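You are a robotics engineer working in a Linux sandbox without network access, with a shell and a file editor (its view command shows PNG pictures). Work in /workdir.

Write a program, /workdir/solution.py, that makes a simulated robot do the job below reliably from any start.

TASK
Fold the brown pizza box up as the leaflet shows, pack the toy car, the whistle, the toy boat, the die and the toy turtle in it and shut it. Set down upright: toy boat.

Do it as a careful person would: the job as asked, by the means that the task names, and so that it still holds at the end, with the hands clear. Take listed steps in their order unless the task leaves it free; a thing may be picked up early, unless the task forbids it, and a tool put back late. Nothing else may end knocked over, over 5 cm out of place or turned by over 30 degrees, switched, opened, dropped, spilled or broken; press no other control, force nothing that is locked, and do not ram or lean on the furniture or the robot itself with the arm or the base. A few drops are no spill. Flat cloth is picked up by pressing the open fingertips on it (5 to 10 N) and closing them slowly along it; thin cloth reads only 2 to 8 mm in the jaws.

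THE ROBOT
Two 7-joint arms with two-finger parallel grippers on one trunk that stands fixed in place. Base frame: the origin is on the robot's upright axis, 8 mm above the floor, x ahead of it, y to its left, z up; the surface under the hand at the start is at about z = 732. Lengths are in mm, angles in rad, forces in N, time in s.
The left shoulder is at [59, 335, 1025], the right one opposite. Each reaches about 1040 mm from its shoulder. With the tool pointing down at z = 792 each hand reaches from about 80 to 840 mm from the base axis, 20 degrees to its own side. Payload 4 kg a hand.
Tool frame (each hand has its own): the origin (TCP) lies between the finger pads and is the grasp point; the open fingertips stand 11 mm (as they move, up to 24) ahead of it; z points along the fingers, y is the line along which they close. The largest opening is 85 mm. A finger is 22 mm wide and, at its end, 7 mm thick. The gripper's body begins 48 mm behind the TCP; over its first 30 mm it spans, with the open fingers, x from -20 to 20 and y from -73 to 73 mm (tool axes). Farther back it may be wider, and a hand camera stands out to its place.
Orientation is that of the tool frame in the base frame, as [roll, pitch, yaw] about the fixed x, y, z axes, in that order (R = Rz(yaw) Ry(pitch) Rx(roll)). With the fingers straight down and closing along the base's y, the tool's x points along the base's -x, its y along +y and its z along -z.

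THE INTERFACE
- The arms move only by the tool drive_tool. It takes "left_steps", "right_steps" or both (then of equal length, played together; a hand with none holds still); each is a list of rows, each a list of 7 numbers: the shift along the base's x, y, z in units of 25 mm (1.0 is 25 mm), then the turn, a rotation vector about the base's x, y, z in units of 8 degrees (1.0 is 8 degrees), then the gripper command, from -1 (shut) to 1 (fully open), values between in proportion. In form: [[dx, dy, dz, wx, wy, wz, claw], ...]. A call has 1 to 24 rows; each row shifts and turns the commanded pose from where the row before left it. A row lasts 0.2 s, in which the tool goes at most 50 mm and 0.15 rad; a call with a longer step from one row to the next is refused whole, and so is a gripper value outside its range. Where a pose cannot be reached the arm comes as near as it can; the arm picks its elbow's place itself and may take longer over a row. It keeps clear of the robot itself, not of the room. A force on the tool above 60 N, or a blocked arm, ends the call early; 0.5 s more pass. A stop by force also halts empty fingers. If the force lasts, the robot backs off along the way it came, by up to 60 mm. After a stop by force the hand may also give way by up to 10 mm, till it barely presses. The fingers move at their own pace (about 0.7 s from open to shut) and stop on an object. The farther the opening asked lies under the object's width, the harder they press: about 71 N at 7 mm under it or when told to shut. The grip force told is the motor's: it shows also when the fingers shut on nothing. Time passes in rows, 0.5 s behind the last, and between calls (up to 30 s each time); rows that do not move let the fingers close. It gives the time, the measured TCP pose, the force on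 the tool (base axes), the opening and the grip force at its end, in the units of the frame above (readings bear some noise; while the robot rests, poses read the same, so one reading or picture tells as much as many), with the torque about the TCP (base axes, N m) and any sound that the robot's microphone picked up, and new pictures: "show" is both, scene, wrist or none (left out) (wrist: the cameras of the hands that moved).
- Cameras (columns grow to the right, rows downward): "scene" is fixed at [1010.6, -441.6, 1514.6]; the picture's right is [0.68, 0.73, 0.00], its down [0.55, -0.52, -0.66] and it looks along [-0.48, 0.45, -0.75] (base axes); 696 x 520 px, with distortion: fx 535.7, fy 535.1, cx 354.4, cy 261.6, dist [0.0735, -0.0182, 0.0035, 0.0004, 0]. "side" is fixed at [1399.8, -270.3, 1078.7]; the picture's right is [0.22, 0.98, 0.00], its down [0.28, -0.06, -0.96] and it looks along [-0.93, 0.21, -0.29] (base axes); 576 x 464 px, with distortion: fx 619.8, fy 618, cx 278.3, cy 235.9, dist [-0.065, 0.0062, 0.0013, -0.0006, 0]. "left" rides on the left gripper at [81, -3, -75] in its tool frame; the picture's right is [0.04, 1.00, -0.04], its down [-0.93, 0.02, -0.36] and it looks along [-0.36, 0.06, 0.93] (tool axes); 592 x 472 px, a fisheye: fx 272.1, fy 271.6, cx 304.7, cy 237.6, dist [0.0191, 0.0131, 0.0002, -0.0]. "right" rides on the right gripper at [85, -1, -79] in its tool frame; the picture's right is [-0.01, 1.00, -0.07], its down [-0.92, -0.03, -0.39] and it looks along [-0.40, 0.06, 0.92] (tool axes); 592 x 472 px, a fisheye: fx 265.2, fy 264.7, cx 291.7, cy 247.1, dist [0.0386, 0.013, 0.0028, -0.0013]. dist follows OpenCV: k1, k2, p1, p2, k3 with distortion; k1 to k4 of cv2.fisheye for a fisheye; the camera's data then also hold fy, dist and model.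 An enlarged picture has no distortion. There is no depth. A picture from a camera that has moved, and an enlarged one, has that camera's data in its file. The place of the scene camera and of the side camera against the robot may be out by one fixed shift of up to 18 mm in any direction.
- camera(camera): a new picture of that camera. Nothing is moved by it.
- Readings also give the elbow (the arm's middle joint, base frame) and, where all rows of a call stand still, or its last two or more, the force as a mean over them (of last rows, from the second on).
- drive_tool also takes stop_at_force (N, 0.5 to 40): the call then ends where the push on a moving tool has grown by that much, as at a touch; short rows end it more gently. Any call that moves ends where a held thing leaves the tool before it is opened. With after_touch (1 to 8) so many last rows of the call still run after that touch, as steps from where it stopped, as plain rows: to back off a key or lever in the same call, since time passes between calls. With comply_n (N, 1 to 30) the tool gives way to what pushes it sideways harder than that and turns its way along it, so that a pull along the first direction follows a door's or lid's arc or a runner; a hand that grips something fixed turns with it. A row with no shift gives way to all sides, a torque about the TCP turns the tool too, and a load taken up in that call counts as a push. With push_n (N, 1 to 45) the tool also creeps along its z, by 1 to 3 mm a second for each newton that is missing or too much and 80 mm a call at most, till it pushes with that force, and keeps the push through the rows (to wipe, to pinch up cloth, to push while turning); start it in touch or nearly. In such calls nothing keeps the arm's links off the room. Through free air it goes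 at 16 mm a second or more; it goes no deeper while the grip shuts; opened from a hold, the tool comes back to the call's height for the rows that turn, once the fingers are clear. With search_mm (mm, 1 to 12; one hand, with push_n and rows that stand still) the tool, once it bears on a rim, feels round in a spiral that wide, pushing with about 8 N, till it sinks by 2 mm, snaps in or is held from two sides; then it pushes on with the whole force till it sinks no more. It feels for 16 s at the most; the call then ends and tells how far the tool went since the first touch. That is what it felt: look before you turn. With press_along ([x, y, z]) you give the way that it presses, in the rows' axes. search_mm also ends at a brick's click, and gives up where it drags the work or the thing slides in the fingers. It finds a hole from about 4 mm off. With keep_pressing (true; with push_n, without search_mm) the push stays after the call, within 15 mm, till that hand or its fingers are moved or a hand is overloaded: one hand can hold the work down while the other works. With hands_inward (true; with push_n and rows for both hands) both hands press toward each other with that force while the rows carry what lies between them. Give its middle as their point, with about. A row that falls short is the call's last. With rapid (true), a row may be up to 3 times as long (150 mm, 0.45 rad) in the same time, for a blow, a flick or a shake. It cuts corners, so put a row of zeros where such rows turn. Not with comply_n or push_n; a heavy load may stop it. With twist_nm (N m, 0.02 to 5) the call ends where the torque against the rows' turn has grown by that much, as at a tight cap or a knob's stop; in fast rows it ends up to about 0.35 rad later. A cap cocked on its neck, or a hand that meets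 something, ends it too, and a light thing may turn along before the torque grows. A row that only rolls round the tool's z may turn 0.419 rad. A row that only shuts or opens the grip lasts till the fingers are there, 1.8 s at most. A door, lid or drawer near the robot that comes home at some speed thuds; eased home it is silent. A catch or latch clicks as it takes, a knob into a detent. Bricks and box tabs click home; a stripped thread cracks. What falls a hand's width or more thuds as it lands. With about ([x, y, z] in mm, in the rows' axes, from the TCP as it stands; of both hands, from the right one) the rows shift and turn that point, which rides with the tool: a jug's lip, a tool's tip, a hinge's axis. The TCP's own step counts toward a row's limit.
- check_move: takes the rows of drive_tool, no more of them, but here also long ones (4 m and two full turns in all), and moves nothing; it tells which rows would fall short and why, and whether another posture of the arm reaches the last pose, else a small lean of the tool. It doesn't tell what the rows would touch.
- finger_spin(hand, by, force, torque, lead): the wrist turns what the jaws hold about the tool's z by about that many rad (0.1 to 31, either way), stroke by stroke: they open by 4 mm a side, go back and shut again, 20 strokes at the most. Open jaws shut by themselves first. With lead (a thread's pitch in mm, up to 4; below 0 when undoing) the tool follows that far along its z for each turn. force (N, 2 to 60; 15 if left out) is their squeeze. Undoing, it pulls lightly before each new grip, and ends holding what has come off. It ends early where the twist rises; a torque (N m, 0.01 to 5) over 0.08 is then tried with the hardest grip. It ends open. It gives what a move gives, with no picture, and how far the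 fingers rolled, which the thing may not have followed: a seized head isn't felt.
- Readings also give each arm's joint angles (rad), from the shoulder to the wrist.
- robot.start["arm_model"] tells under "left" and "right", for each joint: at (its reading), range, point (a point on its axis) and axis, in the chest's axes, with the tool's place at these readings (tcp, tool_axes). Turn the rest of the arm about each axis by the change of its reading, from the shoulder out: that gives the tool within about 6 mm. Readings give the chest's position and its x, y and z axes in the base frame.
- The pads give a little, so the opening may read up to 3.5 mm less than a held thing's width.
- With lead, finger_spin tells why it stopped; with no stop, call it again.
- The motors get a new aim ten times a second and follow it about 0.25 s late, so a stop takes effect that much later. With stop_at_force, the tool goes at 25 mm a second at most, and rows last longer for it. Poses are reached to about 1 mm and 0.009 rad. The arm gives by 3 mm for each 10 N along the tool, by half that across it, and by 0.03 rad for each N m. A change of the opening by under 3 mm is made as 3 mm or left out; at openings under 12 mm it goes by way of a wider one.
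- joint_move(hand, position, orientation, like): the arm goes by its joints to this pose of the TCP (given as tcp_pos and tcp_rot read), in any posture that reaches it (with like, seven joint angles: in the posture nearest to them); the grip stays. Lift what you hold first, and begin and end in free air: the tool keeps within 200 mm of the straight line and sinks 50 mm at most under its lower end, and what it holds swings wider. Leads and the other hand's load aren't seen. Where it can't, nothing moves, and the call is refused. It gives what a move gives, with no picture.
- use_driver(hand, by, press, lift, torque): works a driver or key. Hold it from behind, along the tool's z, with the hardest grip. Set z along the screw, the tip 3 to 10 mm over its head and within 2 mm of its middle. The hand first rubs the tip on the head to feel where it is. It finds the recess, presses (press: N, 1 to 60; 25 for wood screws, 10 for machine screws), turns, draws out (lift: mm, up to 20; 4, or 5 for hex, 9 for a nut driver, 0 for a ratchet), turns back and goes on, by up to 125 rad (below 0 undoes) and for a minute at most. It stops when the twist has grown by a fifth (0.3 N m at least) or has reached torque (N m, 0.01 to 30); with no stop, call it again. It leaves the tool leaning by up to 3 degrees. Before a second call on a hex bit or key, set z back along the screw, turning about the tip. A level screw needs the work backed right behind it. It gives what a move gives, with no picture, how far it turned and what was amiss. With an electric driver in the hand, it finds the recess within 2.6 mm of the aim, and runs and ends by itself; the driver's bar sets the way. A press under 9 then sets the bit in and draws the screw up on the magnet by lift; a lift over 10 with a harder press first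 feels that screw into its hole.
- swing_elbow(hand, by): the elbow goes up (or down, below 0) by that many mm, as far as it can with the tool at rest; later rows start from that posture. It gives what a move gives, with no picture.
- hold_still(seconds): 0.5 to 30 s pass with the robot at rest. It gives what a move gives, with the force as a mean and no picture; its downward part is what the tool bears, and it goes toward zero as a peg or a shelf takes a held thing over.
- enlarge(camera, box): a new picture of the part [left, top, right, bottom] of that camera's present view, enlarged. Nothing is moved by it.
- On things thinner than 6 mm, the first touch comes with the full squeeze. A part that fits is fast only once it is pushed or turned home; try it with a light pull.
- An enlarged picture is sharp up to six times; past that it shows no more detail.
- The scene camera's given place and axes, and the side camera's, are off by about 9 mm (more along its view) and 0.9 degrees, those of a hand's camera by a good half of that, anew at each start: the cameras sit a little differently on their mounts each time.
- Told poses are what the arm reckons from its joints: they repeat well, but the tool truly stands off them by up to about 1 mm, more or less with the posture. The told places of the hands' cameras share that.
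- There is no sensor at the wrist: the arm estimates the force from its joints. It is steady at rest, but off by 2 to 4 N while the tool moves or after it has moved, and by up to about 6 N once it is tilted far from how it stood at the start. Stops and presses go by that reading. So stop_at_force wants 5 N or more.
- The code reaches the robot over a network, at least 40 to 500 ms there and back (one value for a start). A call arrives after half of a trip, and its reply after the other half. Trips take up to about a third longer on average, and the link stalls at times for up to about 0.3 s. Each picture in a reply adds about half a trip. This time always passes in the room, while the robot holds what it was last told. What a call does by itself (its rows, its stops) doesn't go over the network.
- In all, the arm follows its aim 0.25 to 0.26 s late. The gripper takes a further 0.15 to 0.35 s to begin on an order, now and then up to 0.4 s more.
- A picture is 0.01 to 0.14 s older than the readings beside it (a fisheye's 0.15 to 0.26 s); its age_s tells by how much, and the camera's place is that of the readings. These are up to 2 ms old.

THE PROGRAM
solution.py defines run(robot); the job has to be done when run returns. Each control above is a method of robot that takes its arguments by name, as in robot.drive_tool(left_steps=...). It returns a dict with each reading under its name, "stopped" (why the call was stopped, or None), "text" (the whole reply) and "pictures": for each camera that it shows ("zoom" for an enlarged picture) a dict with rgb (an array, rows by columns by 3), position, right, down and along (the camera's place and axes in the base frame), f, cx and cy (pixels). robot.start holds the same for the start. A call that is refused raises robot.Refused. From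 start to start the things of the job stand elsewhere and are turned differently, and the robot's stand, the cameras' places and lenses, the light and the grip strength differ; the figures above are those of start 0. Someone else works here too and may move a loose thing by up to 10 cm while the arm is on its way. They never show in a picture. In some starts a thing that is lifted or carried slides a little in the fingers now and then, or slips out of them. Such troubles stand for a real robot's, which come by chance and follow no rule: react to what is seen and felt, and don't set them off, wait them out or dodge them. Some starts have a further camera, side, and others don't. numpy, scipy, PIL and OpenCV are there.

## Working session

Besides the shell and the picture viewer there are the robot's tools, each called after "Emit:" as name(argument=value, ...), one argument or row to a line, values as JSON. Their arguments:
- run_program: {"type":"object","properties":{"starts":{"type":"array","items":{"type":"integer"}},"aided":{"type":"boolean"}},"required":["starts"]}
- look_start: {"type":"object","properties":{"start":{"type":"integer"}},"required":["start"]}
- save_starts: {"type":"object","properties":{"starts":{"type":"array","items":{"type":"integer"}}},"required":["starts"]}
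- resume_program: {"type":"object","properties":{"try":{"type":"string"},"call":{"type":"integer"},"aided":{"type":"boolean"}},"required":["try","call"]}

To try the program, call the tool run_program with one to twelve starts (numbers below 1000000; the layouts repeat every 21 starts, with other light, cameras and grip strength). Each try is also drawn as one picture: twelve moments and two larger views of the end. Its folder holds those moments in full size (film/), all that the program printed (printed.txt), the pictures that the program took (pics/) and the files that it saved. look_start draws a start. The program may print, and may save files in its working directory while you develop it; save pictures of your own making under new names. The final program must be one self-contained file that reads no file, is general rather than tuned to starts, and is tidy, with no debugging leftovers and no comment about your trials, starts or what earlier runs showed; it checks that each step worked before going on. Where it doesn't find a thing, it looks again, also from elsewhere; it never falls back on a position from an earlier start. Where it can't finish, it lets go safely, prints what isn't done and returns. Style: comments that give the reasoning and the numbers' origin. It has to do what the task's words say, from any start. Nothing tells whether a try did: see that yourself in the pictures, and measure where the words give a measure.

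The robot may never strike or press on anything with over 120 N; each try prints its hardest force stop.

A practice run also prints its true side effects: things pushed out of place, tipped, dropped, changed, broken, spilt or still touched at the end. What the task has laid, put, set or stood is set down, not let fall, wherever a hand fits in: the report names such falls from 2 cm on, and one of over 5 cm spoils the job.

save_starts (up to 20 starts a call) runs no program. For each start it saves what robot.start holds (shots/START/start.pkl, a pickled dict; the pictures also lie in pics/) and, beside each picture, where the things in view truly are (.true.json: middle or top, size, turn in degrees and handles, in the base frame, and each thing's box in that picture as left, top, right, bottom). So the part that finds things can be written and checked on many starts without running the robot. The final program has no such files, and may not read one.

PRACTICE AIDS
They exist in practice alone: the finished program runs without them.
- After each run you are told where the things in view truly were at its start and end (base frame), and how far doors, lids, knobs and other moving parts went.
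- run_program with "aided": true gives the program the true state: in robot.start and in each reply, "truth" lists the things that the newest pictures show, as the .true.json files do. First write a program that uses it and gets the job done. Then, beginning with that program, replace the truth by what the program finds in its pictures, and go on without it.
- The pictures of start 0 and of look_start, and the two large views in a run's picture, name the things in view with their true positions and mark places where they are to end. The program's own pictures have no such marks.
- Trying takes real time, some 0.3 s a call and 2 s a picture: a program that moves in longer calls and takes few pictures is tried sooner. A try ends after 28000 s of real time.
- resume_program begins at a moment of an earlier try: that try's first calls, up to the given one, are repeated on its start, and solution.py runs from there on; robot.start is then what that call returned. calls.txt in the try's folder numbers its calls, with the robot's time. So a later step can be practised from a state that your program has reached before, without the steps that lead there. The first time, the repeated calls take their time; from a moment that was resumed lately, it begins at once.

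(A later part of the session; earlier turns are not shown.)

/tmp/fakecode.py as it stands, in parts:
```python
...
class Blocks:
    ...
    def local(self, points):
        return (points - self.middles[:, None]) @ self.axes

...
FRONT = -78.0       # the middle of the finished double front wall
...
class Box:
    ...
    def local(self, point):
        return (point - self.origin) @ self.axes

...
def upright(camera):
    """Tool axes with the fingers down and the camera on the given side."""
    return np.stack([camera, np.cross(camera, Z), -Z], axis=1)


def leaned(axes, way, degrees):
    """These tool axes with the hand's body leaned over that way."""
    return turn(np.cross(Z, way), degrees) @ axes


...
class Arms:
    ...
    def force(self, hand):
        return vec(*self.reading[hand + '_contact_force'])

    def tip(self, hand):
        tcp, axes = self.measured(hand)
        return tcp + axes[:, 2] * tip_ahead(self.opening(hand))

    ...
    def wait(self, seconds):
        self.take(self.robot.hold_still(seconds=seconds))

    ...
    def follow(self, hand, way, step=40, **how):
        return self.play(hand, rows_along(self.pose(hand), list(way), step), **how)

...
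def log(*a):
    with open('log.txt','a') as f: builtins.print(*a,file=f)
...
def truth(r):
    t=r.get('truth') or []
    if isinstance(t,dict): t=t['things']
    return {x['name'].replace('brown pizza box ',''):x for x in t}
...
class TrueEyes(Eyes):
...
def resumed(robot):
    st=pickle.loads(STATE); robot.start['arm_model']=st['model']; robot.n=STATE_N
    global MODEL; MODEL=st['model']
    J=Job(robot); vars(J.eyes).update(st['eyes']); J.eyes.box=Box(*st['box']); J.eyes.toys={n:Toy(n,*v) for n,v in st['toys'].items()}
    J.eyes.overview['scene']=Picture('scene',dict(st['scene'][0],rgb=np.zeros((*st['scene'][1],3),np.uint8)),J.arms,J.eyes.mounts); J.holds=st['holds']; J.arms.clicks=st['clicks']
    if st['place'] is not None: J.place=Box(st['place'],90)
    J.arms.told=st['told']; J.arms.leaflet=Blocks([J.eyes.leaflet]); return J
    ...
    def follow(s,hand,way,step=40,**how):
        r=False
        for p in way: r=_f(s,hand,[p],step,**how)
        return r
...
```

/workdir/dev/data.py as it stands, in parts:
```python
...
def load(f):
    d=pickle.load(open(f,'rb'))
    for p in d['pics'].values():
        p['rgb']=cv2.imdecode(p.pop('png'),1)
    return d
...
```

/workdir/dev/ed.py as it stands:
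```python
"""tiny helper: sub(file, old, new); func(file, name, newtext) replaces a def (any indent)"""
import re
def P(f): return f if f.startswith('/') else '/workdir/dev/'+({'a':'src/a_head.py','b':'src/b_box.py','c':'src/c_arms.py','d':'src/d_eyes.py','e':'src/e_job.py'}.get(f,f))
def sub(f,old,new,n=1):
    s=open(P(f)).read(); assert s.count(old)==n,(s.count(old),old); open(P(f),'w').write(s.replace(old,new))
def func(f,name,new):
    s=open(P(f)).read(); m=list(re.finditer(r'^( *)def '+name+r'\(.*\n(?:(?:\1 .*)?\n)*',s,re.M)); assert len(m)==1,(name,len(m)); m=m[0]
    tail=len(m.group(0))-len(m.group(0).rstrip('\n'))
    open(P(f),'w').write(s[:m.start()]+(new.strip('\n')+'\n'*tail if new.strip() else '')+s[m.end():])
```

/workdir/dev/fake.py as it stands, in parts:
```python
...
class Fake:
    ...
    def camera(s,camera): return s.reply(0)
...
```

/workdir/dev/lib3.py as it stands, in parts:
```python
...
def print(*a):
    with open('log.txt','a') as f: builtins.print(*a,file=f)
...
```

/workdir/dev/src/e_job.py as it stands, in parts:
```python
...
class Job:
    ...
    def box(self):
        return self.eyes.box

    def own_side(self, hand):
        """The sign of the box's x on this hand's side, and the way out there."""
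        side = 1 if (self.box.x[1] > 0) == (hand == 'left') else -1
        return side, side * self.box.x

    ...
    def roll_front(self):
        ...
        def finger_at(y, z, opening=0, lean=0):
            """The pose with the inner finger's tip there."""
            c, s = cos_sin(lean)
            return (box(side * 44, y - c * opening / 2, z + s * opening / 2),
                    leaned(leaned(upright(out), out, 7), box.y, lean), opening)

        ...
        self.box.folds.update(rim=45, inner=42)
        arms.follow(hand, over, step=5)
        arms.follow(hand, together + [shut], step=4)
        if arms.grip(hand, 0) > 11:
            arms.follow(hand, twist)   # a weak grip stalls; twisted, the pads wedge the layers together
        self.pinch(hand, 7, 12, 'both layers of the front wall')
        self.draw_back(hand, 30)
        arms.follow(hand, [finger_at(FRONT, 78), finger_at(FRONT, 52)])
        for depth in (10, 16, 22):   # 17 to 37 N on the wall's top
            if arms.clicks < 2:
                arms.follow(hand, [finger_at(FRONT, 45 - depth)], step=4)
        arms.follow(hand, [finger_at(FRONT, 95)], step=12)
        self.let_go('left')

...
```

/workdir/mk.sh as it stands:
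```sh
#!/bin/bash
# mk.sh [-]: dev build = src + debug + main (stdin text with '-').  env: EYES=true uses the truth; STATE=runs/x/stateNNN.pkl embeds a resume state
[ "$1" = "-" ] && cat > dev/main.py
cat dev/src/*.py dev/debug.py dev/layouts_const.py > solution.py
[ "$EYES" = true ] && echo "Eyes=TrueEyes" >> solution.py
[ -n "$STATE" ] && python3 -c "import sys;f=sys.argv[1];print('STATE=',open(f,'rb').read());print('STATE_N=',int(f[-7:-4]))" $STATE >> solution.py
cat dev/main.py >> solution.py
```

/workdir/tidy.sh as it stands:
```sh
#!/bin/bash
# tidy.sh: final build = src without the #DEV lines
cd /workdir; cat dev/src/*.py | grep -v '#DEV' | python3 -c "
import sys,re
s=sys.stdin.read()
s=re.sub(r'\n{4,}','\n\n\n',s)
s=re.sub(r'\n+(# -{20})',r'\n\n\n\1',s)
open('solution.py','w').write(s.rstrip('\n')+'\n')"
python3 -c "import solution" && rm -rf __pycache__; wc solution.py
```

```bash
cd /workdir; STATE=runs/071_start3017/state198.pkl ./mk.sh - <<'E'
def main(robot):
    J=resumed(robot); A=J.arms; box=J.box; side,out=J.own_side('right')
    def rep(t):
        T=truth(robot.camera(camera='scene'))|truth(robot.camera(camera='right')); log('EXP',t,[round(T[n]['now'],1) for n in ('front wall','wall top','inner wall') if n in T],A.force('right')@box.axes,box.local(A.tip('right')))
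    def at(x,y,z): return box(side*x,y,z),leaned(upright(out),out,7),0
    rep('start')
    A.follow('right',[at(44,FRONT,52)])
    for d in (10,16,22,28):
        A.follow('right',[at(44,FRONT,45-d)],step=4); rep(d)
    A.wait(10); rep('10s'); A.wait(30); rep('40s')
    A.follow('right',[at(44,FRONT,52)],step=6); rep('off')
    for i in range(4): A.wait(30); rep('rest')
E
```

```text
(no output)
```

Emit:
resume_program(
  try="071_start3017",
  call=198,
  aided=true,
)

```text
start 3017: the program ran to its end; ended at 494 s after 36 calls; force stops 0; side effects: none; picture: runs/072_start3017/film.png
truly, at the start (base frame, mm): brown pizza box middle [635.0, -112.0, 732.0], turned -135.0 degrees; toy car middle [436.0, 84.0, 741.0], turned -156.0 degrees; brown pizza box inside top [637.0, -113.0, 733.0], turned -135.0 degrees; whistle middle [434.0, -15.0, 740.0], turned 35.0 degrees; toy boat middle [642.0, 99.0, 745.0], turned -47.0 degrees; die middle [712.0, 69.0, 742.0], turned 39.0 degrees; toy turtle middle [547.0, 86.0, 741.0], turned -79.0 degrees; box leaflet middle [685.0, 232.0, 863.0], turned -6.0 degrees; brown pizza box inner wall middle [530.0, -5.0, 732.0], turned to 0.0 degrees (shut 90.0, open 0.0); brown pizza box left front ear middle [635.0, 34.0, 732.0], turned to -0.0 degrees (shut 90.0, open 0.0); brown pizza box wall top middle [546.0, -22.0, 732.0], turned to -0.0 degrees (shut 90.0, open 0.0); brown pizza box right side middle [563.0, -184.0, 732.0], turned to 0.0 degrees (shut 90.0, open 0.0); brown pizza box front wall middle [563.0, -39.0, 732.0], turned to -0.0 degrees (shut 90.0, open 0.0); brown pizza box right front ear middle [490.0, -110.0, 732.0], turned to -0.0 degrees (shut 90.0, open 0.0); brown pizza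 box right back ear middle [635.0, -256.0, 732.0], turned to 0.0 degrees (shut 90.0, open 0.0); brown pizza box left side middle [708.0, -40.0, 732.0], turned to 0.0 degrees (shut 90.0, open 0.0)
truly, at the end (base frame, mm): brown pizza box middle [611.0, -137.0, 732.0], turned -103.0 degrees; toy car middle [436.0, 84.0, 741.0], turned -156.0 degrees; brown pizza box inside top [612.0, -138.0, 733.0], turned -103.0 degrees; whistle middle [434.0, -15.0, 740.0], turned 35.0 degrees; toy boat middle [642.0, 99.0, 745.0], turned -47.0 degrees; die middle [712.0, 69.0, 742.0], turned 39.0 degrees; toy turtle middle [547.0, 86.0, 741.0], turned -79.0 degrees; brown pizza box right front ear middle [522.0, -175.0, 752.0], turned to 89.5 degrees (shut 90.0, open 0.0); brown pizza box wall top middle [534.0, -120.0, 773.0], turned to 94.0 degrees (shut 90.0, open 0.0); brown pizza box inner wall middle [538.0, -121.0, 752.0], turned to 85.0 degrees (shut 90.0, open 0.0); brown pizza box front wall middle [531.0, -119.0, 752.0], turned to 89.3 degrees (shut 90.0, open 0.0); brown pizza box left side middle [629.0, -58.0, 753.0], turned to 89.9 degrees (shut 90.0, open 0.0); brown pizza box right side middle [593.0, -217.0, 753.0], turned to 89.8 degrees (shut 90.0, open 0.0); brown pizza box left back ear middle [700.0, -98.0, 752.0], turned to 89.8 degrees (shut 90.0, open 0.0); brown pizza box left front ear middle [546.0, -66.0, 752.0], turned to 89.5 degrees (shut 90.0, open 0.0); brown pizza box right back ear middle [674.0, -211.0, 752.0], turned to 89.9 degrees (shut 90.0, open 0.0)
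truly, parts that move: brown pizza box inner wall turns from 90 (shut) to 0 (open) degrees: 0 at the start, 0 to 109.5 on the way, 85 at the end; brown pizza box left front ear turns from 90 (shut) to 0 (open) degrees: -0 at the start, -18 to 150 on the way, 89.5 at the end; brown pizza box wall top turns from 90 (shut) to 0 (open) degrees: -0 at the start, -0 to 94 on the way, 94 at the end; brown pizza box right side turns from 90 (shut) to 0 (open) degrees: 0 at the start, 0 to 142.5 on the way, 89.8 at the end; brown pizza box front wall turns from 90 (shut) to 0 (open) degrees: -0 at the start, -0 to 90.8 on the way, 89.3 at the end; brown pizza box right front ear turns from 90 (shut) to 0 (open) degrees: -0 at the start, -18.5 to 154.2 on the way, 89.5 at the end; brown pizza box right back ear turns from 90 (shut) to 0 (open) degrees: 0 at the start, -18.5 to 157.9 on the way, 89.9 at the end; brown pizza box left side turns from 90 (shut) to 0 (open) degrees: 0 at the start, 0 to 142.3 on the way, 89.9 at the end
```

```bash
cd /workdir; grep -E "EXP|!" runs/072_start3017/log.txt | cut -c1-170
```

```text
EXP start [89.3, 81.9, 97.0] [0.8 0.3 0.8] [ 45.2 -77.7  94.9]
EXP 10 [90.7, 82.3, 96.6] [ 4.1 -3.  20. ] [ 44.3 -75.   45.4]
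EXP 16 [90.7, 90.4, 88.6] [ 5.9 -5.7 30.3] [ 44.2 -74.7  44.5]
EXP 22 [90.8, 93.7, 85.3] [ 6.1 -7.2 39.9] [ 44.2 -74.6  44.1]
EXP 28 [90.8, 93.8, 85.3] [  8.1 -10.4  50.8] [ 44.3 -74.6  43.6]
EXP 10s [90.8, 93.9, 85.5] [ 7.7 -9.7 50.6] [ 44.  -74.1  43.7]
EXP 40s [90.7, 94.0, 86.1] [ 6.6 -7.7 49.8] [ 43.6 -72.8  43.7]
EXP off [89.3, 94.0, 85.0] [ 1.1 -0.3  0.4] [ 44.6 -76.9  52. ]
EXP rest [89.3, 94.0, 85.0] [ 1.  -0.2  0. ] [ 44.8 -76.6  51.7]
EXP rest [89.3, 94.0, 85.0] [ 1.1 -0.3  0.1] [ 44.8 -76.6  51.7]
EXP rest [89.3, 94.0, 85.0] [ 1.2 -0.3  0.1] [ 44.8 -76.7  51.7]
EXP rest [89.3, 94.0, 85.0] [ 1.3 -0.2 -0.2] [ 44.8 -76.6  51.7]
```

```bash
cd /workdir/dev; python3 - <<'E'
from ed import *
sub('e','''        for depth in (10, 16, 22):   # 17 to 37 N on the wall's top
            if arms.clicks < 2:
                arms.follow(hand, [finger_at(FRONT, 45 - depth)], step=4)
''','''        # The tabs click at some 20 N on the wall's top. Aimed 22 mm under it, the hand presses with
        # twice that, which seats them fully and makes the rim square.
        arms.follow(hand, [finger_at(FRONT, 45 - 22)], step=4)
''')
E
cd ..; for s in 3005 3019; do echo == $s; grep -E "roll_front|LOOK.*fr=|heard" runs/071_start$s/log.txt | grep -v plan | sed -E 's/oF \[[^]]*\]//; s/roll_front<fold_front//' | awk '/LOOK/{f=1} f' | head -9 | cut -c1-150; done; for d in runs/071_* runs/063_*; do echo -n "${d: -4}: "; grep -A4 -m1 -E "LOOK.* fr=" $d/log.txt | grep -oE " g [0-9.]+" | paste -sd' ' | tr -d '\n'; python3 - $d <<'E'
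import sys,pickle,glob
m=0
for f in sorted(glob.glob(sys.argv[1]+'/look*.pkl'))[15:32]:
    r=pickle.load(open(f,'rb'))['reading']; m=max(m,r['left_gripper_force'],r['right_gripper_force'])
print('  grip',m)
E
done
```

```text
== 3005
LOOK 173 258s cpu2 [553.  -69.9 737.2] 97.6 ag[46. 41.] fr=88 
  [175]  r [-43.1 -75.1  42.3] err [ 0.5 -0.9  3.2] F [ 0.1 -1.   3.9]  g 45.2 
  [176]  r [-40.4 -78.5  22.9] err [ 3.1  2.9 14.9] F [ 1.4 13.1 23.4]  g 29.2 
  [177]  r [-40.4 -78.9  22.9] err [ 3.1  2.5 14.9] F [ 1.7 11.9 22.7]  g 29.2 
  [178]  r [-39.5 -82.9  26.6] err [ 4.  -1.5 18.6] F [ 1.6  7.5 26.6]  g 16.4 
  [179] pinch<roll_front r [-39.5 -82.9  26.6] err [ 4.  -1.6 18.6] F [ 1.6  7.4 26.2]  g 16.0 
RETRY roll_front () the right hand did not get hold of both layers of the front wall roll_front:1625 > pinch:1230
LOOK 190 297s cpu3 [552.9 -70.1 737.2] 98.4 ag[49. 44.] fr=54 
  [203] square_side<roll_front r [-116.3  -51.    69.8] err [-1.3 -1.  -0.2] F [0.8 0.4 0. ]  g 0.0 
== 3019
LOOK 173 265s cpu1 [580.2  31.5 748.9] -82.6 ag[56.] fr=90 
  [175]  r [ 43.  -71.7  39.3] err [-0.7 -0.7  0.1] F [-1.1  1.1  4.9]  g 44.1 
  [176]  r [ 42.5 -73.   18.2] err [-1.2  5.2 10.2] F [-2.6  3.1 18.8]  g 20.3 
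  [177]  r [ 42.5 -73.1  18.3] err [-1.2  5.1 10.3] F [-2.5  2.7 19.2]  g 20.3 
  [178]  r [ 40.9 -73.8  18.3] err [-2.8  4.4 10.3] F [-1.   1.5 16. ]  g 18.9 
  [179] pinch<roll_front r [ 40.9 -73.8  18.3] err [-2.8  4.3 10.3] F [-1.   1.4 16.3]  g 18.9 
RETRY roll_front () the right hand did not get hold of both layers of the front wall roll_front:1625 > pinch:1230
LOOK 189 297s cpu2 [578.8  32.1 748.9] -83.2 ag[63.] fr=50 
  [202] square_side<roll_front r [115.2 -49.8  71.1] err [0.2 0.2 1.1] F [-1.1  0.1  0.8]  g 0.0 
3003:  g 44.4  g 9.2  g 9.2  g 9.2  grip 71.1
3005:  g 45.2  g 29.2  g 29.2  g 16.4  grip 34.0
3006:  g 44.8  g 9.2  g 9.2  g 9.2  grip 96.7
3008:  g 44.8  g 9.1  g 9.1  g 9.1  grip 85.0
3011:  g 44.6  g 18.4  g 18.4  grip 46.8
3015:  g 44.5  g 9.1  g 9.1  g 9.1  grip 32.2
3017:  g 44.4  g 9.1  g 9.1  g 9.1  grip 61.4
3018:  g 43.6  g 9.2  g 9.2  g 9.2  grip 68.3
3019:  g 44.1  g 20.3  g 20.3  g 18.9  grip 32.3
3020:  g 44.0  g 9.2  g 9.2  g 9.2  grip 84.1
3022:  g 44.9  g 9.2  g 9.2  g 9.2  grip 25.3
3023:  g 44.5  g 9.1  g 9.1  g 9.1  grip 51.9
1997:  g 45.4  g 9.3  g 9.3  g 9.3  grip 25.9
2006:  g 44.4  g 15.6  g 15.6  g 16.0  grip 65.7
2013:  g 44.2  g 9.3  g 9.3  g 9.3  grip 70.2
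2017:  g 44.0  g 19.5  g 19.5  grip 32.1
2020:  g 44.8  g 9.2  g 9.2  grip 68.0
2022:  g 44.9  g 9.1  g 9.1  g 9.1  grip 71.8
2023:  g 44.4  g 9.2  g 9.2  g 9.2  grip 78.0
2024:  g 44.1  g 9.1  g 9.1  g 9.1  grip 52.0
2025:  g 44.4  g 9.1  g 9.1  g 9.1  grip 57.1
2026:  g 44.5  g 9.2  g 9.2  g 9.2  grip 42.0
2028:  g 45.0  g 9.3  g 9.3  g 9.3  grip 65.8
2029:  g 44.6  g 9.2  g 9.2  g 9.2  grip 51.2
```

```bash
cd /workdir; cat dev/src/d_eyes.py
```

```text
# ---------------------------------------------------------------------------------------
# The eyes.

def outline_samples(outline, spacing=6):
    """Points along an outline that runs anticlockwise, and its direction at each."""
    points, ways = [], []
    for a, b in zip(outline, outline[1:] + outline[:1]):
        a, b = vec(*a, CARD / 2), vec(*b, CARD / 2)
        count = int(np.linalg.norm(b - a) / spacing)
        points += [a + (b - a) * (k + 0.5) / count for k in range(count)]
        ways += [unit(b - a)] * count
    return np.array(points), np.array(ways)


SAMPLES = {name: outline_samples(panel[3]) for name, panel in PANELS.items()}
OWNERS = np.repeat(np.arange(len(PANELS)), [len(points) for points, _ in SAMPLES.values()])
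FOREIGN = np.arange(len(PANELS))[:, None] != OWNERS   # for each panel, the other panels' points


def box_edges(frames, eye=None):
    """The outlines of those faces that look towards the eye: points, and directions that run
    anticlockwise as seen from there. With no eye, the outlines in the card's middle."""
    points, ways = [], []
    for name, (axes, shift) in frames.items():
        facing = 0 if eye is None else np.sign((eye - shift) @ axes[:, 2] - CARD / 2)
        points.append((SAMPLES[name][0] + facing * CARD / 2 * Z) @ axes.T + shift)
        ways.append((facing or 1) * SAMPLES[name][1] @ axes.T)
    return np.vstack(points), np.vstack(ways)


def box_normals(frames):
    return np.array([axes[:, 2] for axes, _ in frames.values()])[OWNERS]


def free_edges(box):
    """Which outline points are edges: cuts and folded creases, where no card goes straight on."""
    frames, blocks = box.frames(), Blocks(box.blocks())
    points, ways = box_edges(frames)
    beyond = blocks.local(points + 4 * np.cross(ways, box_normals(frames)))
    return ~((abs(beyond) < blocks.halves[:, None]).all(axis=2) & FOREIGN).any(axis=0)


class Picture:
    """A picture with its camera. The camera's mount holds how far it truly sits off its told
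    place: a shift and a rotation vector in degrees, both in its own axes."""

    def __init__(self, camera, data, arms, mounts):
        self.camera, self.data, self.mounts = camera, data, mounts
        # In logarithms, an edge is as strong in the shade as in the light.
        self.logs = cv2.GaussianBlur(np.log(data['rgb'].astype(np.float32) + 20), (0, 0), 0.8)
        self.robot = np.zeros(self.logs.shape[:2], np.uint8)
        for hand in HANDS:
            self.mask_arm(arms, hand)
        self.grains, self.dark = {}, None

    def mask_arm(self, arms, hand):
        tcp, axes = arms.measured(hand)
        fingers = finger_points(arms.opening(hand) + 0.2)
        parts = [tcp + fingers[(fingers[:, 1] * side > 0) & (abs(fingers[:, 2] - z) < 20)] @ axes.T
                 for side in (1, -1) for z in (10, -15, -40, -65)]
        if hand != self.camera:
            ball = np.array([unit(vec(*way)) for way in itertools.product((-1, 0, 1), repeat=3) if any(way)])
            parts += [middle + 1.15 * radius * ball for middle, radius in zip(arms.balls(hand), RADII)]
        for part in parts:
            if (part.mean(axis=0) - self.eye) @ self.data['along'] > 0:
                hull = cv2.convexHull(np.clip(self.project(part), -3000, 3000).astype(np.int32))
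                cv2.fillConvexPoly(self.robot, hull, 1)

    def place(self):
        told = np.stack([self.data[axis] for axis in ('right', 'down', 'along')], axis=1)
        mount = self.mounts[self.camera]
        return (self.data['position'] + told @ mount[:3],
                told @ Rotation.from_rotvec(np.radians(mount[3:])).as_matrix())

    @property
    def eye(self):
        return self.place()[0]

    def project(self, points):
        eye, axes = self.place()
        data, (x, y, z) = self.data, np.moveaxis((points - eye) @ axes, -1, 0)
        if data.get('model') == 'fisheye':
            radius = np.hypot(x, y) + 1e-9
            angle = np.arctan2(radius, z)
            x, y = np.array([x, y]) * angle * np.polyval([*data['dist'][::-1], 1], angle ** 2) / radius
        else:
            x, y = np.clip(np.array([x, y]) / np.maximum(z, 1), -1.2, 1.2)
            k1, k2, p1, p2, k3 = data.get('dist', np.zeros(5))
            r2 = x * x + y * y
            swell = np.polyval([k3, k2, k1, 1], r2) + 2 * (p1 * y + p2 * x)
            x, y = x * swell + p2 * r2, y * swell + p1 * r2
        return np.stack([data['f'] * x + data['cx'], data.get('fy', data['f']) * y + data['cy']], axis=-1)

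    def edges(self, points, ways):
        """The pixels of outline points, and the way out of their face there."""
        pixels = self.project(points)
        along = self.project(points + ways) - pixels
        return pixels, along[..., ::-1] * (-1, 1) / (np.linalg.norm(along, axis=-1, keepdims=True) + 1e-9)

    @staticmethod
    def sample(image, pixels, outside=0):
        return cv2.remap(image, pixels.astype(np.float32), None, cv2.INTER_LINEAR, borderValue=outside)

    def faces(self, box):
        """Which of the box's outline points are edges that no card hides."""
        points, _ = box_edges(box.frames(), self.eye)
        return free_edges(box) & ~(Blocks(box.blocks()).hide(points, self.eye) & FOREIGN).any(axis=0)

    def shows(self, box):
        """Which of those are in the picture, and not behind the robot."""
        pixels = self.project(box_edges(box.frames(), self.eye)[0])
        return self.faces(box) & (self.sample(self.robot, pixels[None], outside=1)[0] == 0)

    def from_above(self, places, box):
        """The picture redrawn on a level grid of places, and where it has them in plain sight."""
        pixels = self.project(places)
        return (self.sample(self.data['rgb'], pixels),
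                (self.sample(self.robot, pixels, outside=1) == 0) & ~self.behind_card(places, box))

    def behind_card(self, places, box):
        hidden = Blocks(box.blocks()).hide(places.reshape(-1, 3), self.eye)
        return hidden.any(axis=0).reshape(places.shape[:2])

    def grain(self, blur):
        """Which way the picture's edges run, as cosine and sine of twice their normal's angle, and
        blurred by so many pixels. Steps in brightness of under a tenth hardly count."""
        logs = cv2.GaussianBlur(self.logs, (0, 0), 0.1 + blur / 2)
        dx, dy = (cv2.Sobel(logs, cv2.CV_32F, *order, scale=np.hypot(0.8, blur / 2) / 8)
                  for order in ((1, 0), (0, 1)))
        strength = (dx * dx + dy * dy).sum(axis=2, keepdims=True) + 0.044 ** 2
        grain = np.dstack([(dx * dx - dy * dy).sum(axis=2), 2 * (dx * dy).sum(axis=2)]) / strength
        return cv2.GaussianBlur(grain * (self.robot[..., None] == 0), (0, 0), 0.1 + 0.8 * blur)

    def match(self, points, ways, blur=0):
        """For each outline point, how well the picture's grain runs along it: 1 on a clear edge,
        0 on average elsewhere. A blur (mm) lets edges count that lie about so far off."""
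        pixels, normals = self.edges(points, ways)
        if blur not in self.grains:
            self.grains[blur] = self.grain(blur * self.data['f'] / np.linalg.norm(points.mean(axis=(0, 1)) - self.eye))
        grain, (x, y) = self.sample(self.grains[blur], pixels), np.moveaxis(normals, -1, 0)
        return grain[..., 0] * (x * x - y * y) + grain[..., 1] * 2 * x * y

    def fluted(self, points, ways):
        """For each outline point, how plainly the dark dashes of a cut edge's flutes pass by it."""
        if self.dark is None:
            scale = self.data['f'] / np.linalg.norm(points.mean(axis=0) - self.eye)
            patch = cv2.getStructuringElement(cv2.MORPH_ELLIPSE, (2 * int(1 + 2.5 * scale) + 1,) * 2)
            dips = cv2.morphologyEx(self.logs.mean(axis=2), cv2.MORPH_BLACKHAT, patch)
            self.dark = cv2.GaussianBlur(dips ** 2 / (dips ** 2 + 0.2 ** 2), (0, 0), 0.8 * scale)
        along = np.linspace(-4, 4, 7)[:, None, None]
        return np.ptp(self.sample(self.dark, self.project(points + along * ways)), axis=0)

    def nearest_edges(self, points, ways, reach):
        """For each outline point, the pixel of the picture's edge within reach (mm), and a normal
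        as long as that edge is to be trusted. Card is mostly lighter than what lies beyond it:
        the table, or its own dark flutes."""
        pixels, normals = self.edges(points, ways)
        scale = np.maximum(1, self.data['f'] / np.linalg.norm(points - self.eye, axis=1, keepdims=True))
        parts, out = np.linspace(-1, 1, 33), (normals * scale)[:, None]
        places = pixels[:, None] + out * reach * parts[:, None]
        fall = self.sample(self.logs, places - out / 2) - self.sample(self.logs, places + out / 2)
        strength = np.linalg.norm(fall, axis=2) * np.where(fall.sum(axis=2) > 0, 1, 0.4)
        peak = (strength > np.roll(strength, 1, axis=1)) & (strength >= np.roll(strength, -1, axis=1))
        trust = (peak & (abs(parts) < 1)) * strength ** 2 / (strength ** 2 + 0.08 ** 2)
        best = np.arange(len(points)), np.argmax(trust * np.exp(-parts ** 2), axis=1)
        return places[best], normals / scale * (trust / (1 + 4 * parts ** 2))[best][:, None]


def search(sights, middle, reach, step, turns):
    """Try outlines at every shift within reach and every turn about their middle. The sights
    are (picture, points, ways). Gives the best shift and turn."""
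    steps = np.arange(-reach, reach + 1, step)
    shifts = np.array(list(itertools.product(steps, steps, [0])), float)
    scores = []
    for spin in turns:
        about = turn(Z, spin).T
        scores.append(sum(picture.match((points - middle) @ about + middle + shifts[:, None],
                                        ways @ about, step / 2).sum(axis=1) for picture, points, ways in sights))
    best_turn, best_shift = np.unravel_index(np.argmax(scores), np.shape(scores))
    return shifts[best_shift], turns[best_turn]


DEBUG = []  #DEV


def grid(middle, reach, step):
    steps = np.arange(-reach, reach + 1, step)
    return middle + steps[None, :, None] * X + steps[:, None, None] * Y


def purity(rgb, name):
    """How strongly each pixel has a toy's hue. The root keeps its shaded faces in."""
    return np.maximum(0, (np.sqrt(rgb + 10.0) @ np.transpose(TOYS[name][1])).min(axis=2)).astype(np.float32)


def widened(mask, by):
    patch = cv2.getStructuringElement(cv2.MORPH_ELLIPSE, (2 * by + 1,) * 2)
    return cv2.dilate(mask.astype(np.uint8), patch) > 0


def cut_out(rgb, seen, card, name):
    """How much of each pixel belongs to the toy in the middle, and how strong its hue is.

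    Table and card each have a little of some toys' hues; that is taken off. Blur mixes the toy's
    rim with this ground, and glare pales its top. So the hue only gives the toy's core. Round
    that, what counts is how far a colour is off the ground's, in any shade.
    """
    hue, roots = purity(rgb, name), np.sqrt(rgb + 10.0)
    ground_hue, ground = np.zeros_like(hue), np.zeros_like(roots)
    for part in sorted(filter(np.any, (seen & card, seen & ~card)), key=lambda part: np.median(hue[part])):
        ground_hue[widened(part, 4)] = np.percentile(hue[part], 55)
        ground[widened(part, 4)] = unit(np.median(roots[part], axis=0))
    hue = cv2.GaussianBlur((hue - ground_hue) * seen, (0, 0), 1.5)
    strongest = cv2.GaussianBlur(hue, (0, 0), 2.5)[35:-35, 35:-35].max()
    if strongest < 0.4:
        return None, 0
    core = hue > 0.4 * strongest
    toy = np.median(roots[core], axis=0)
    apart = toy - ground * (ground @ toy)[..., None]
    share = np.maximum(3 * (roots * apart).sum(axis=2) / (apart @ toy + 1e-9), 4.5 * hue / strongest)
    share = (np.clip(share - 0.7, 0, 1) * widened(core, 8) * seen).astype(np.float32)
    return cv2.morphologyEx(share, cv2.MORPH_CLOSE, np.ones((7, 7))) * seen, strongest


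def match_toy(name, rolls, near, pictures, box):
    """Fit a toy's silhouette to its hue within 20 mm of a place. Gives how well the two overlap,
    from 0 to 1 and less for a faint hue, and the toy. In doubt it stands upright."""
    level, window, half = 10, 62, 42
    near = box.floor_under(near)
    places, sights, faint = grid(near + level * Z, window, 1), [], 0
    for picture in pictures:
        rgb, seen = picture.from_above(places, box)
        if seen[half:-half, half:-half].mean() > 0.4:
            ray = picture.eye - near
            card = picture.behind_card(picture.eye + (places - picture.eye) * (1 + (level + CARD) / ray[2]), box)
            coloured, strongest = cut_out(rgb, seen, card, name)
            faint = min(1, max(faint, strongest / 2.5))
            if strongest:
                sights.append((coloured, seen.astype(np.float32), ray / ray[2],
                               min(strongest, 2) * picture.data['f'] * ray[2] ** 2 / np.linalg.norm(ray) ** 3))
                DEBUG.append((rgb, coloured, strongest))  #DEV
    best = 0, None
    for roll, yaw in itertools.product(rolls, range(0, 360, 4)) if sights else ():
        parts, both, either = Toy(name, np.zeros(3), yaw, roll).parts(), 1e-9, 1e-9
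        for coloured, seen, slant, weight in sights:
            shape = np.zeros((2 * half + 1,) * 2, np.float32)
            for corners in parts:
                flat = (corners - slant * (corners[:, 2:] - level))[:, :2] + half
                cv2.fillConvexPoly(shape, cv2.convexHull((8 * flat).astype(np.int32)), 1, shift=3)
            overlap, area = (cv2.matchTemplate(image, shape, cv2.TM_CCORR) for image in (coloured, seen))
            both += weight * overlap
            either += weight * np.maximum(400, area + coloured.sum() - overlap)
        _, score, _, at = cv2.minMaxLoc((0.96 if roll else 1) * faint * both / either)
        if score > best[0]:
            best = score, Toy(name, near + vec(*at, 0) - (window - half) * (X + Y), yaw, roll)
    return best


def funnel_on_top(boat, pictures, box):
    """Whether the boat's red funnel is over its keel, seen from as steeply above as can be. On
    its side, the boat has it some 13 mm off. Red farther out counts for less: it may be the whistle."""
    aboard = grid(25 * Z, 18, 1)
    places = boat.foot + aboard @ boat.axes.T
    views = [(unit(picture.eye - boat.foot)[2], *picture.from_above(places, box)) for picture in pictures]
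    _, rgb, seen = max(views, key=lambda view: view[0] * view[2][10:-10].mean())
    red = np.minimum(purity(rgb, 'whistle'), 3) * seen - abs(aboard[..., 1]) / 8
    return red.max() > 0.5 and abs(aboard.reshape(-1, 3)[red.argmax(), 1]) < 3


def likely_spots(name, places, allowed, pictures, box):
    """The four allowed places, on a grid of 3 mm, with most of a toy's hue in a patch of its size."""
    views = [picture.from_above(places + 10 * Z, box) for picture in pictures]
    hue = sum(purity(rgb, name) * seen for rgb, seen in views) / np.maximum(1, sum(seen for _, seen in views))
    blobs = (cv2.GaussianBlur(hue, (0, 0), 3) - 1.3 * cv2.GaussianBlur(hue, (0, 0), 9)) * allowed
    for _ in range(4):
        spot = places.reshape(-1, 3)[blobs.argmax()]
        blobs[np.linalg.norm(places - spot, axis=2) < 30] = -np.inf
        yield spot


class Eyes:
    """Keeps track of the box, the toys and the leaflet."""

    def __init__(self, robot, arms):
        self.robot, self.arms = robot, arms
        self.box, self.toys, self.mounts, self.overview = None, {}, {}, {}
        self.leaflet, self.leaflet_foot, self.leaflet_yaw = None, None, None
        self.calibrated = False
        self.tumbled = set()   # toys that may have fallen or been knocked over
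        self.views = {}   # pictures of the flat blank, each with where it has its edges

    def picture(self, camera, reply=None):
        reply = reply or self.robot.camera(camera=camera)
        return Picture(camera, *reply['pictures'].values(), self.arms, self.mounts)

    def close_up(self, middle, radius):
        """The scene camera's view, enlarged round a place."""
        scene = self.overview['scene']
        size = vec(*scene.robot.shape[::-1])
        half = size * min(0.5, radius * scene.data['f'] / np.linalg.norm(middle - scene.eye) / size[0])
        pixel = np.clip(scene.project(middle), half, size - half)
        frame = np.r_[pixel - half, pixel + half].astype(int).tolist()
        return self.picture('scene', self.robot.enlarge(camera='scene', box=frame))

    def pictures(self, middle, radius):
        """A close-up of a place, and what the hands see. The pause is for the cameras' lag."""
        self.arms.wait(0.5)
        return [self.close_up(middle, radius), *map(self.picture, HANDS)]

    def agreement(self, pictures):
        """How well the model's edges lie on those in the pictures: 0.5 to 0.9 if they do."""
        matches = []
        for picture in pictures:
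            points, ways = box_edges(self.box.frames(), picture.eye)
            matches.extend(picture.match(points[None], ways)[0, picture.shows(self.box)])
        return sum(matches) / max(60, len(matches))

    def seek_box(self, pictures, reach, step, turns):
        box = self.box
        sights = [(picture, *(part[picture.faces(box)][::3] for part in box_edges(box.frames(), picture.eye)))
                  for picture in pictures]
        shift, spin = search(sights, box.origin, reach, step, turns)
        self.box = Box(box.origin + shift, box.yaw + spin, box.folds)

    def targets(self, picture, reach):
        """Where a picture has the edges that it should show of the box, if any."""
        shown = picture.shows(self.box)
        points, ways = (part[shown] for part in box_edges(self.box.frames(), picture.eye))
        return [(picture, shown, *picture.nearest_edges(points, ways, reach))] if shown.any() else []

    def fit(self, pictures, reaches, folds=(), cameras=(), height=0.01):
        """Pull the model's edges onto the pictures' by least squares, taking edges from ever less
        far off (mm). The box's place is free, and so are the named folds and cameras' mounts, each
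        within its spread; the cameras' spreads are the robot's data."""
        first, mounts = self.box, dict(self.mounts)
        spreads = np.concatenate([(30, 30, height, 10), [6] * len(folds), *(
            np.repeat((3, 0.35) if camera in HANDS else (12, 0.6), 3) for camera in cameras)])

        def change(by):
            by = by * spreads
            self.box = Box(first.origin + by[:3], first.yaw + by[3], first.folds)
            for name, degrees in zip(folds, by[4:]):
                self.box.folds[name] += degrees
            self.mounts.update(zip(cameras, by[4 + len(folds):].reshape(-1, 6)))
            return self.box.frames()

        def misses(by):
            frames = change(by)
            return np.concatenate([by * reach] + [
                ((picture.project(box_edges(frames, picture.eye)[0][shown]) - goals) * pull).sum(axis=1)
                for picture, shown, goals, pull in targets])

        best = np.concatenate([np.zeros(4 + len(folds)), *(mounts[camera] for camera in cameras)]) / spreads
        for reach in reaches:
            change(best)
            targets = [target for picture in pictures
                       for target in self.views.get(picture) or self.targets(picture, reach)]
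            miss = misses(best)
            slopes = [(misses(best + 0.001 * one) - miss) / 0.001 for one in np.eye(len(best))]
            best = best - np.linalg.lstsq(np.transpose(slopes), miss, rcond=None)[0]
        change(best)

    def find_blank(self, picture, guesses, *range_of_search):
        """Seek the flat blank round each guess, and say whether the best fit is a good one."""
        found = {}
        for self.box in guesses:
            self.seek_box([picture], *range_of_search)
            self.fit([picture], (16, 11, 7, 5, 3), height=10)
            found[self.agreement([picture])] = self.box
        self.box = found[max(found)]
        self.fit([picture], (4, 3, 2), cameras=[picture.camera], height=10)
        return self.agreement([picture]) > 0.55

    def first_look(self):
        """Find the flat blank anywhere in front of the robot, and the leaflet to the left of it."""
        self.mounts = {camera: np.zeros(6) for camera in self.robot.start['pictures']}
        pictures = {camera: self.picture(camera) for camera in self.mounts}
        self.overview, self.views, self.toys = pictures, {}, {}
        was, guesses = self.box, [Box(vec(560, -80, 735), yaw) for yaw in range(0, 360, 45)]
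        if not any(self.find_blank(pictures[camera], guesses, 264, 12, np.arange(0, 45, 3.75))
                   for camera in ('scene', *HANDS)):
            self.box = was
            raise Failed('the flat box is not to be seen')
        self.find_leaflet(pictures.values(), self.box.origin + 240 * Y, 0, 192, 16, range(-24, 25, 3))

    def find_leaflet(self, pictures, foot, yaw, *range_of_search):
        axes = leaflet_block(foot, yaw)[1]
        points, ways = outline_samples(whole([(210, 0), (210, 306)]), 15)
        shift, spin = search([(picture, foot + points @ axes.T, ways @ axes.T) for picture in pictures],
                             foot, *range_of_search)
        self.leaflet_foot, self.leaflet_yaw = foot + shift, yaw + spin
        self.leaflet = leaflet_block(foot + shift, yaw + spin)
        self.arms.leaflet = Blocks([self.leaflet])

    def check_leaflet(self):
        self.arms.wait(0.5)
        pictures = [self.picture(camera) for camera in self.mounts]
        for range_of_search in ((96, 12, range(-24, 25, 3)), (24, 6, range(-3, 4))):
            self.find_leaflet(pictures, self.leaflet_foot, self.leaflet_yaw, *range_of_search)

    def keep_view(self, camera):
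        """Take a view of the blank and find its edges, whatever that camera is off by."""
        self.arms.wait(0.5)
        view = self.picture(camera)
        guesses = [Box(self.box.origin + z * Z, self.box.yaw) for z in range(-30, 31, 15)]
        if not self.find_blank(view, guesses, 48, 8, range(-4, 5, 2)):
            raise Failed(f'the {camera} camera does not show the flat box')
        self.views[view] = self.targets(view, 2)

    def calibrate(self, table=None):
        """Fit blank and cameras to all kept views. The table's height is free till it has been felt."""
        if table:
            self.box.origin[2] = table
        self.fit(self.views, (2, 2, 2), cameras=('scene', *HANDS), height=0.01 if table else 20)
        self.scores = [self.agreement([view]) for view in self.views]  #DEV
        if min(self.agreement([view]) for view in self.views) < 0.45:
            raise Failed('the views of the flat box do not agree')
        self.find_leaflet([*self.views, *self.overview.values()], self.leaflet_foot * (1, 1, 0) + self.box.origin * Z,
                          self.leaflet_yaw, 42, 6, range(-4, 5))
        for name in TOYS:
            self.seek_toy(name, self.views)
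        self.calibrated = table is not None

    def measure_fold(self, name, pictures):
        """Try a crease at all angles, and take the one that puts the edges beyond it on those in
        the pictures. A cut edge that faces a camera is best known by its flutes. A panel seen
        edge-on counts for little, as it falls in line with its own crease."""
        box, scores, beyond = self.box, {}, {name}
        expected, (_, crease, out, _) = box.folds[name], PANELS[name]
        for panel, (parent, *_) in PANELS.items():
            if parent in beyond:
                beyond.add(panel)
        moving = np.concatenate([((points - crease) @ out > 8) & (panel in beyond)
                                 for panel, (points, _) in SAMPLES.items()])
        angles = range(-12, 121, 2)
        if name == 'back':   # raised and let go, it sinks back to about 40 degrees
            angles = range(32 if box.folds['wing', 1] else -4, 47, 2)
        if name == 'lid':   # the lines printed on it would pass for its front edge
            moving &= abs(box_edges(box.frames())[1] @ box.x) < 0.9
            angles = range(70, 97, 2) if box.folds['back'] > 70 else range(6, 61, 2)
        for box.folds[name] in angles:
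            frames = box.frames()
            (middles, ways), normals = box_edges(frames), box_normals(frames)
            score = -abs(box.folds[name] - expected) / 15
            for picture in pictures:
                rays = (picture.eye - middles) / np.linalg.norm(picture.eye - middles, axis=1, keepdims=True)
                edges = picture.match(box_edges(frames, picture.eye)[0][None], ways, 2)[0]
                edges *= np.minimum(1, 4 * abs((rays * normals).sum(axis=1)))
                flutes = picture.fluted(middles, ways) * ((rays * np.cross(ways, normals)).sum(axis=1) > 0.1)
                score += (edges + 4 * flutes - 0.1)[moving & picture.shows(box)].sum()
            scores[score] = box.folds[name]
        box.folds[name] = scores[max(scores)]
        self.curve = scores  #DEV

    def move_box(self, was, box):
        """Take the box to stand at a new place, with the toys that were in it."""
        self.box = box
        for name, toy in self.toys.items():
            if was.over_base(toy.foot):
                self.toys[name] = Toy(name, box(*was.local(toy.foot)), toy.yaw + box.yaw - was.yaw)

    def look(self, expect=()):
        """Find the box again, and measure the creases of which new angles are expected. If it is
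        not where it was left, it is sought as far round as someone may have moved it. A new place
        wants better proof than the old one."""
        pictures, was, found = self.pictures(self.box(0, 60, 30), 290), self.box, {}
        raised = [name for name in ('back', 'lid') if was.folds[name]]
        for moved in (False, True):
            self.box = Box(was.origin, was.yaw, was.folds | dict(expect))
            if moved:
                self.seek_box(pictures, 120, 8, range(-36, 37, 3))
            if raised:
                self.measure_fold(raised[-1], pictures)
            self.seek_box(pictures, 9, 3, range(-3, 4))
            self.fit(pictures, (4, 3, 2, 2), raised)
            found[self.agreement(pictures) - 0.05 * moved] = self.box
            if max(found) > 0.52:
                break
        self.scores = list(found)  #DEV
        self.last = pictures  #DEV
        best = found[max(found)]
        if max(found) < (0.22 if was.shift_to(best) < 5 else 0.32):
            self.box = was
            raise Failed('the box is not to be seen')
        self.move_box(was, best)
        for name in expect:
            self.measure_fold(name, pictures)

    def seek_toy(self, name, pictures):
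        """Look for a toy where it was, then as far round as someone may have moved it; or all over
        the table, which ends at the leaflet, if it has no place yet. Says whether it is seen."""
        was, rolls = self.toys.get(name), (0, 90, -90, 180) if name in self.tumbled - {'die'} else (0,)
        score, toy = match_toy(name, rolls, was.foot, pictures, self.box) if was else (0, None)
        if score < 0.7 or np.linalg.norm(toy.foot - was.foot) > 12:
            places = grid(was.foot, 150, 3) if was else grid(self.box.origin, 450, 3)
            spots = likely_spots(name, places, places[..., 1] < self.leaflet_foot[1] + 60, pictures, self.box)
            score, toy = max([(score, toy)] + [match_toy(name, rolls, spot, pictures, self.box) for spot in spots],
                             key=lambda match: match[0])
        if name == 'toy boat' and rolls[1:] and toy and not toy.roll and not funnel_on_top(toy, pictures, self.box):
            score, toy = max((0.8 * score, toy), match_toy(name, rolls[1:], toy.foot, pictures, self.box),
                             key=lambda match: match[0])
        self.scores = score  #DEV
        if score > 0.5:
            self.toys[name] = toy
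        return score > 0.5

    def find_toys(self, names):
        """Look for these toys, and give the names of those that are not seen."""
        feet = [self.toys[name].foot for name in names if name in self.toys] or [self.box.origin]
        radius = np.linalg.norm(np.ptp(feet, axis=0)) / 2 + (170 if set(names) <= set(self.toys) else 600)
        pictures = self.pictures((np.min(feet, axis=0) + np.max(feet, axis=0)) / 2, radius)
        return [name for name in names if not self.seek_toy(name, pictures)]
```

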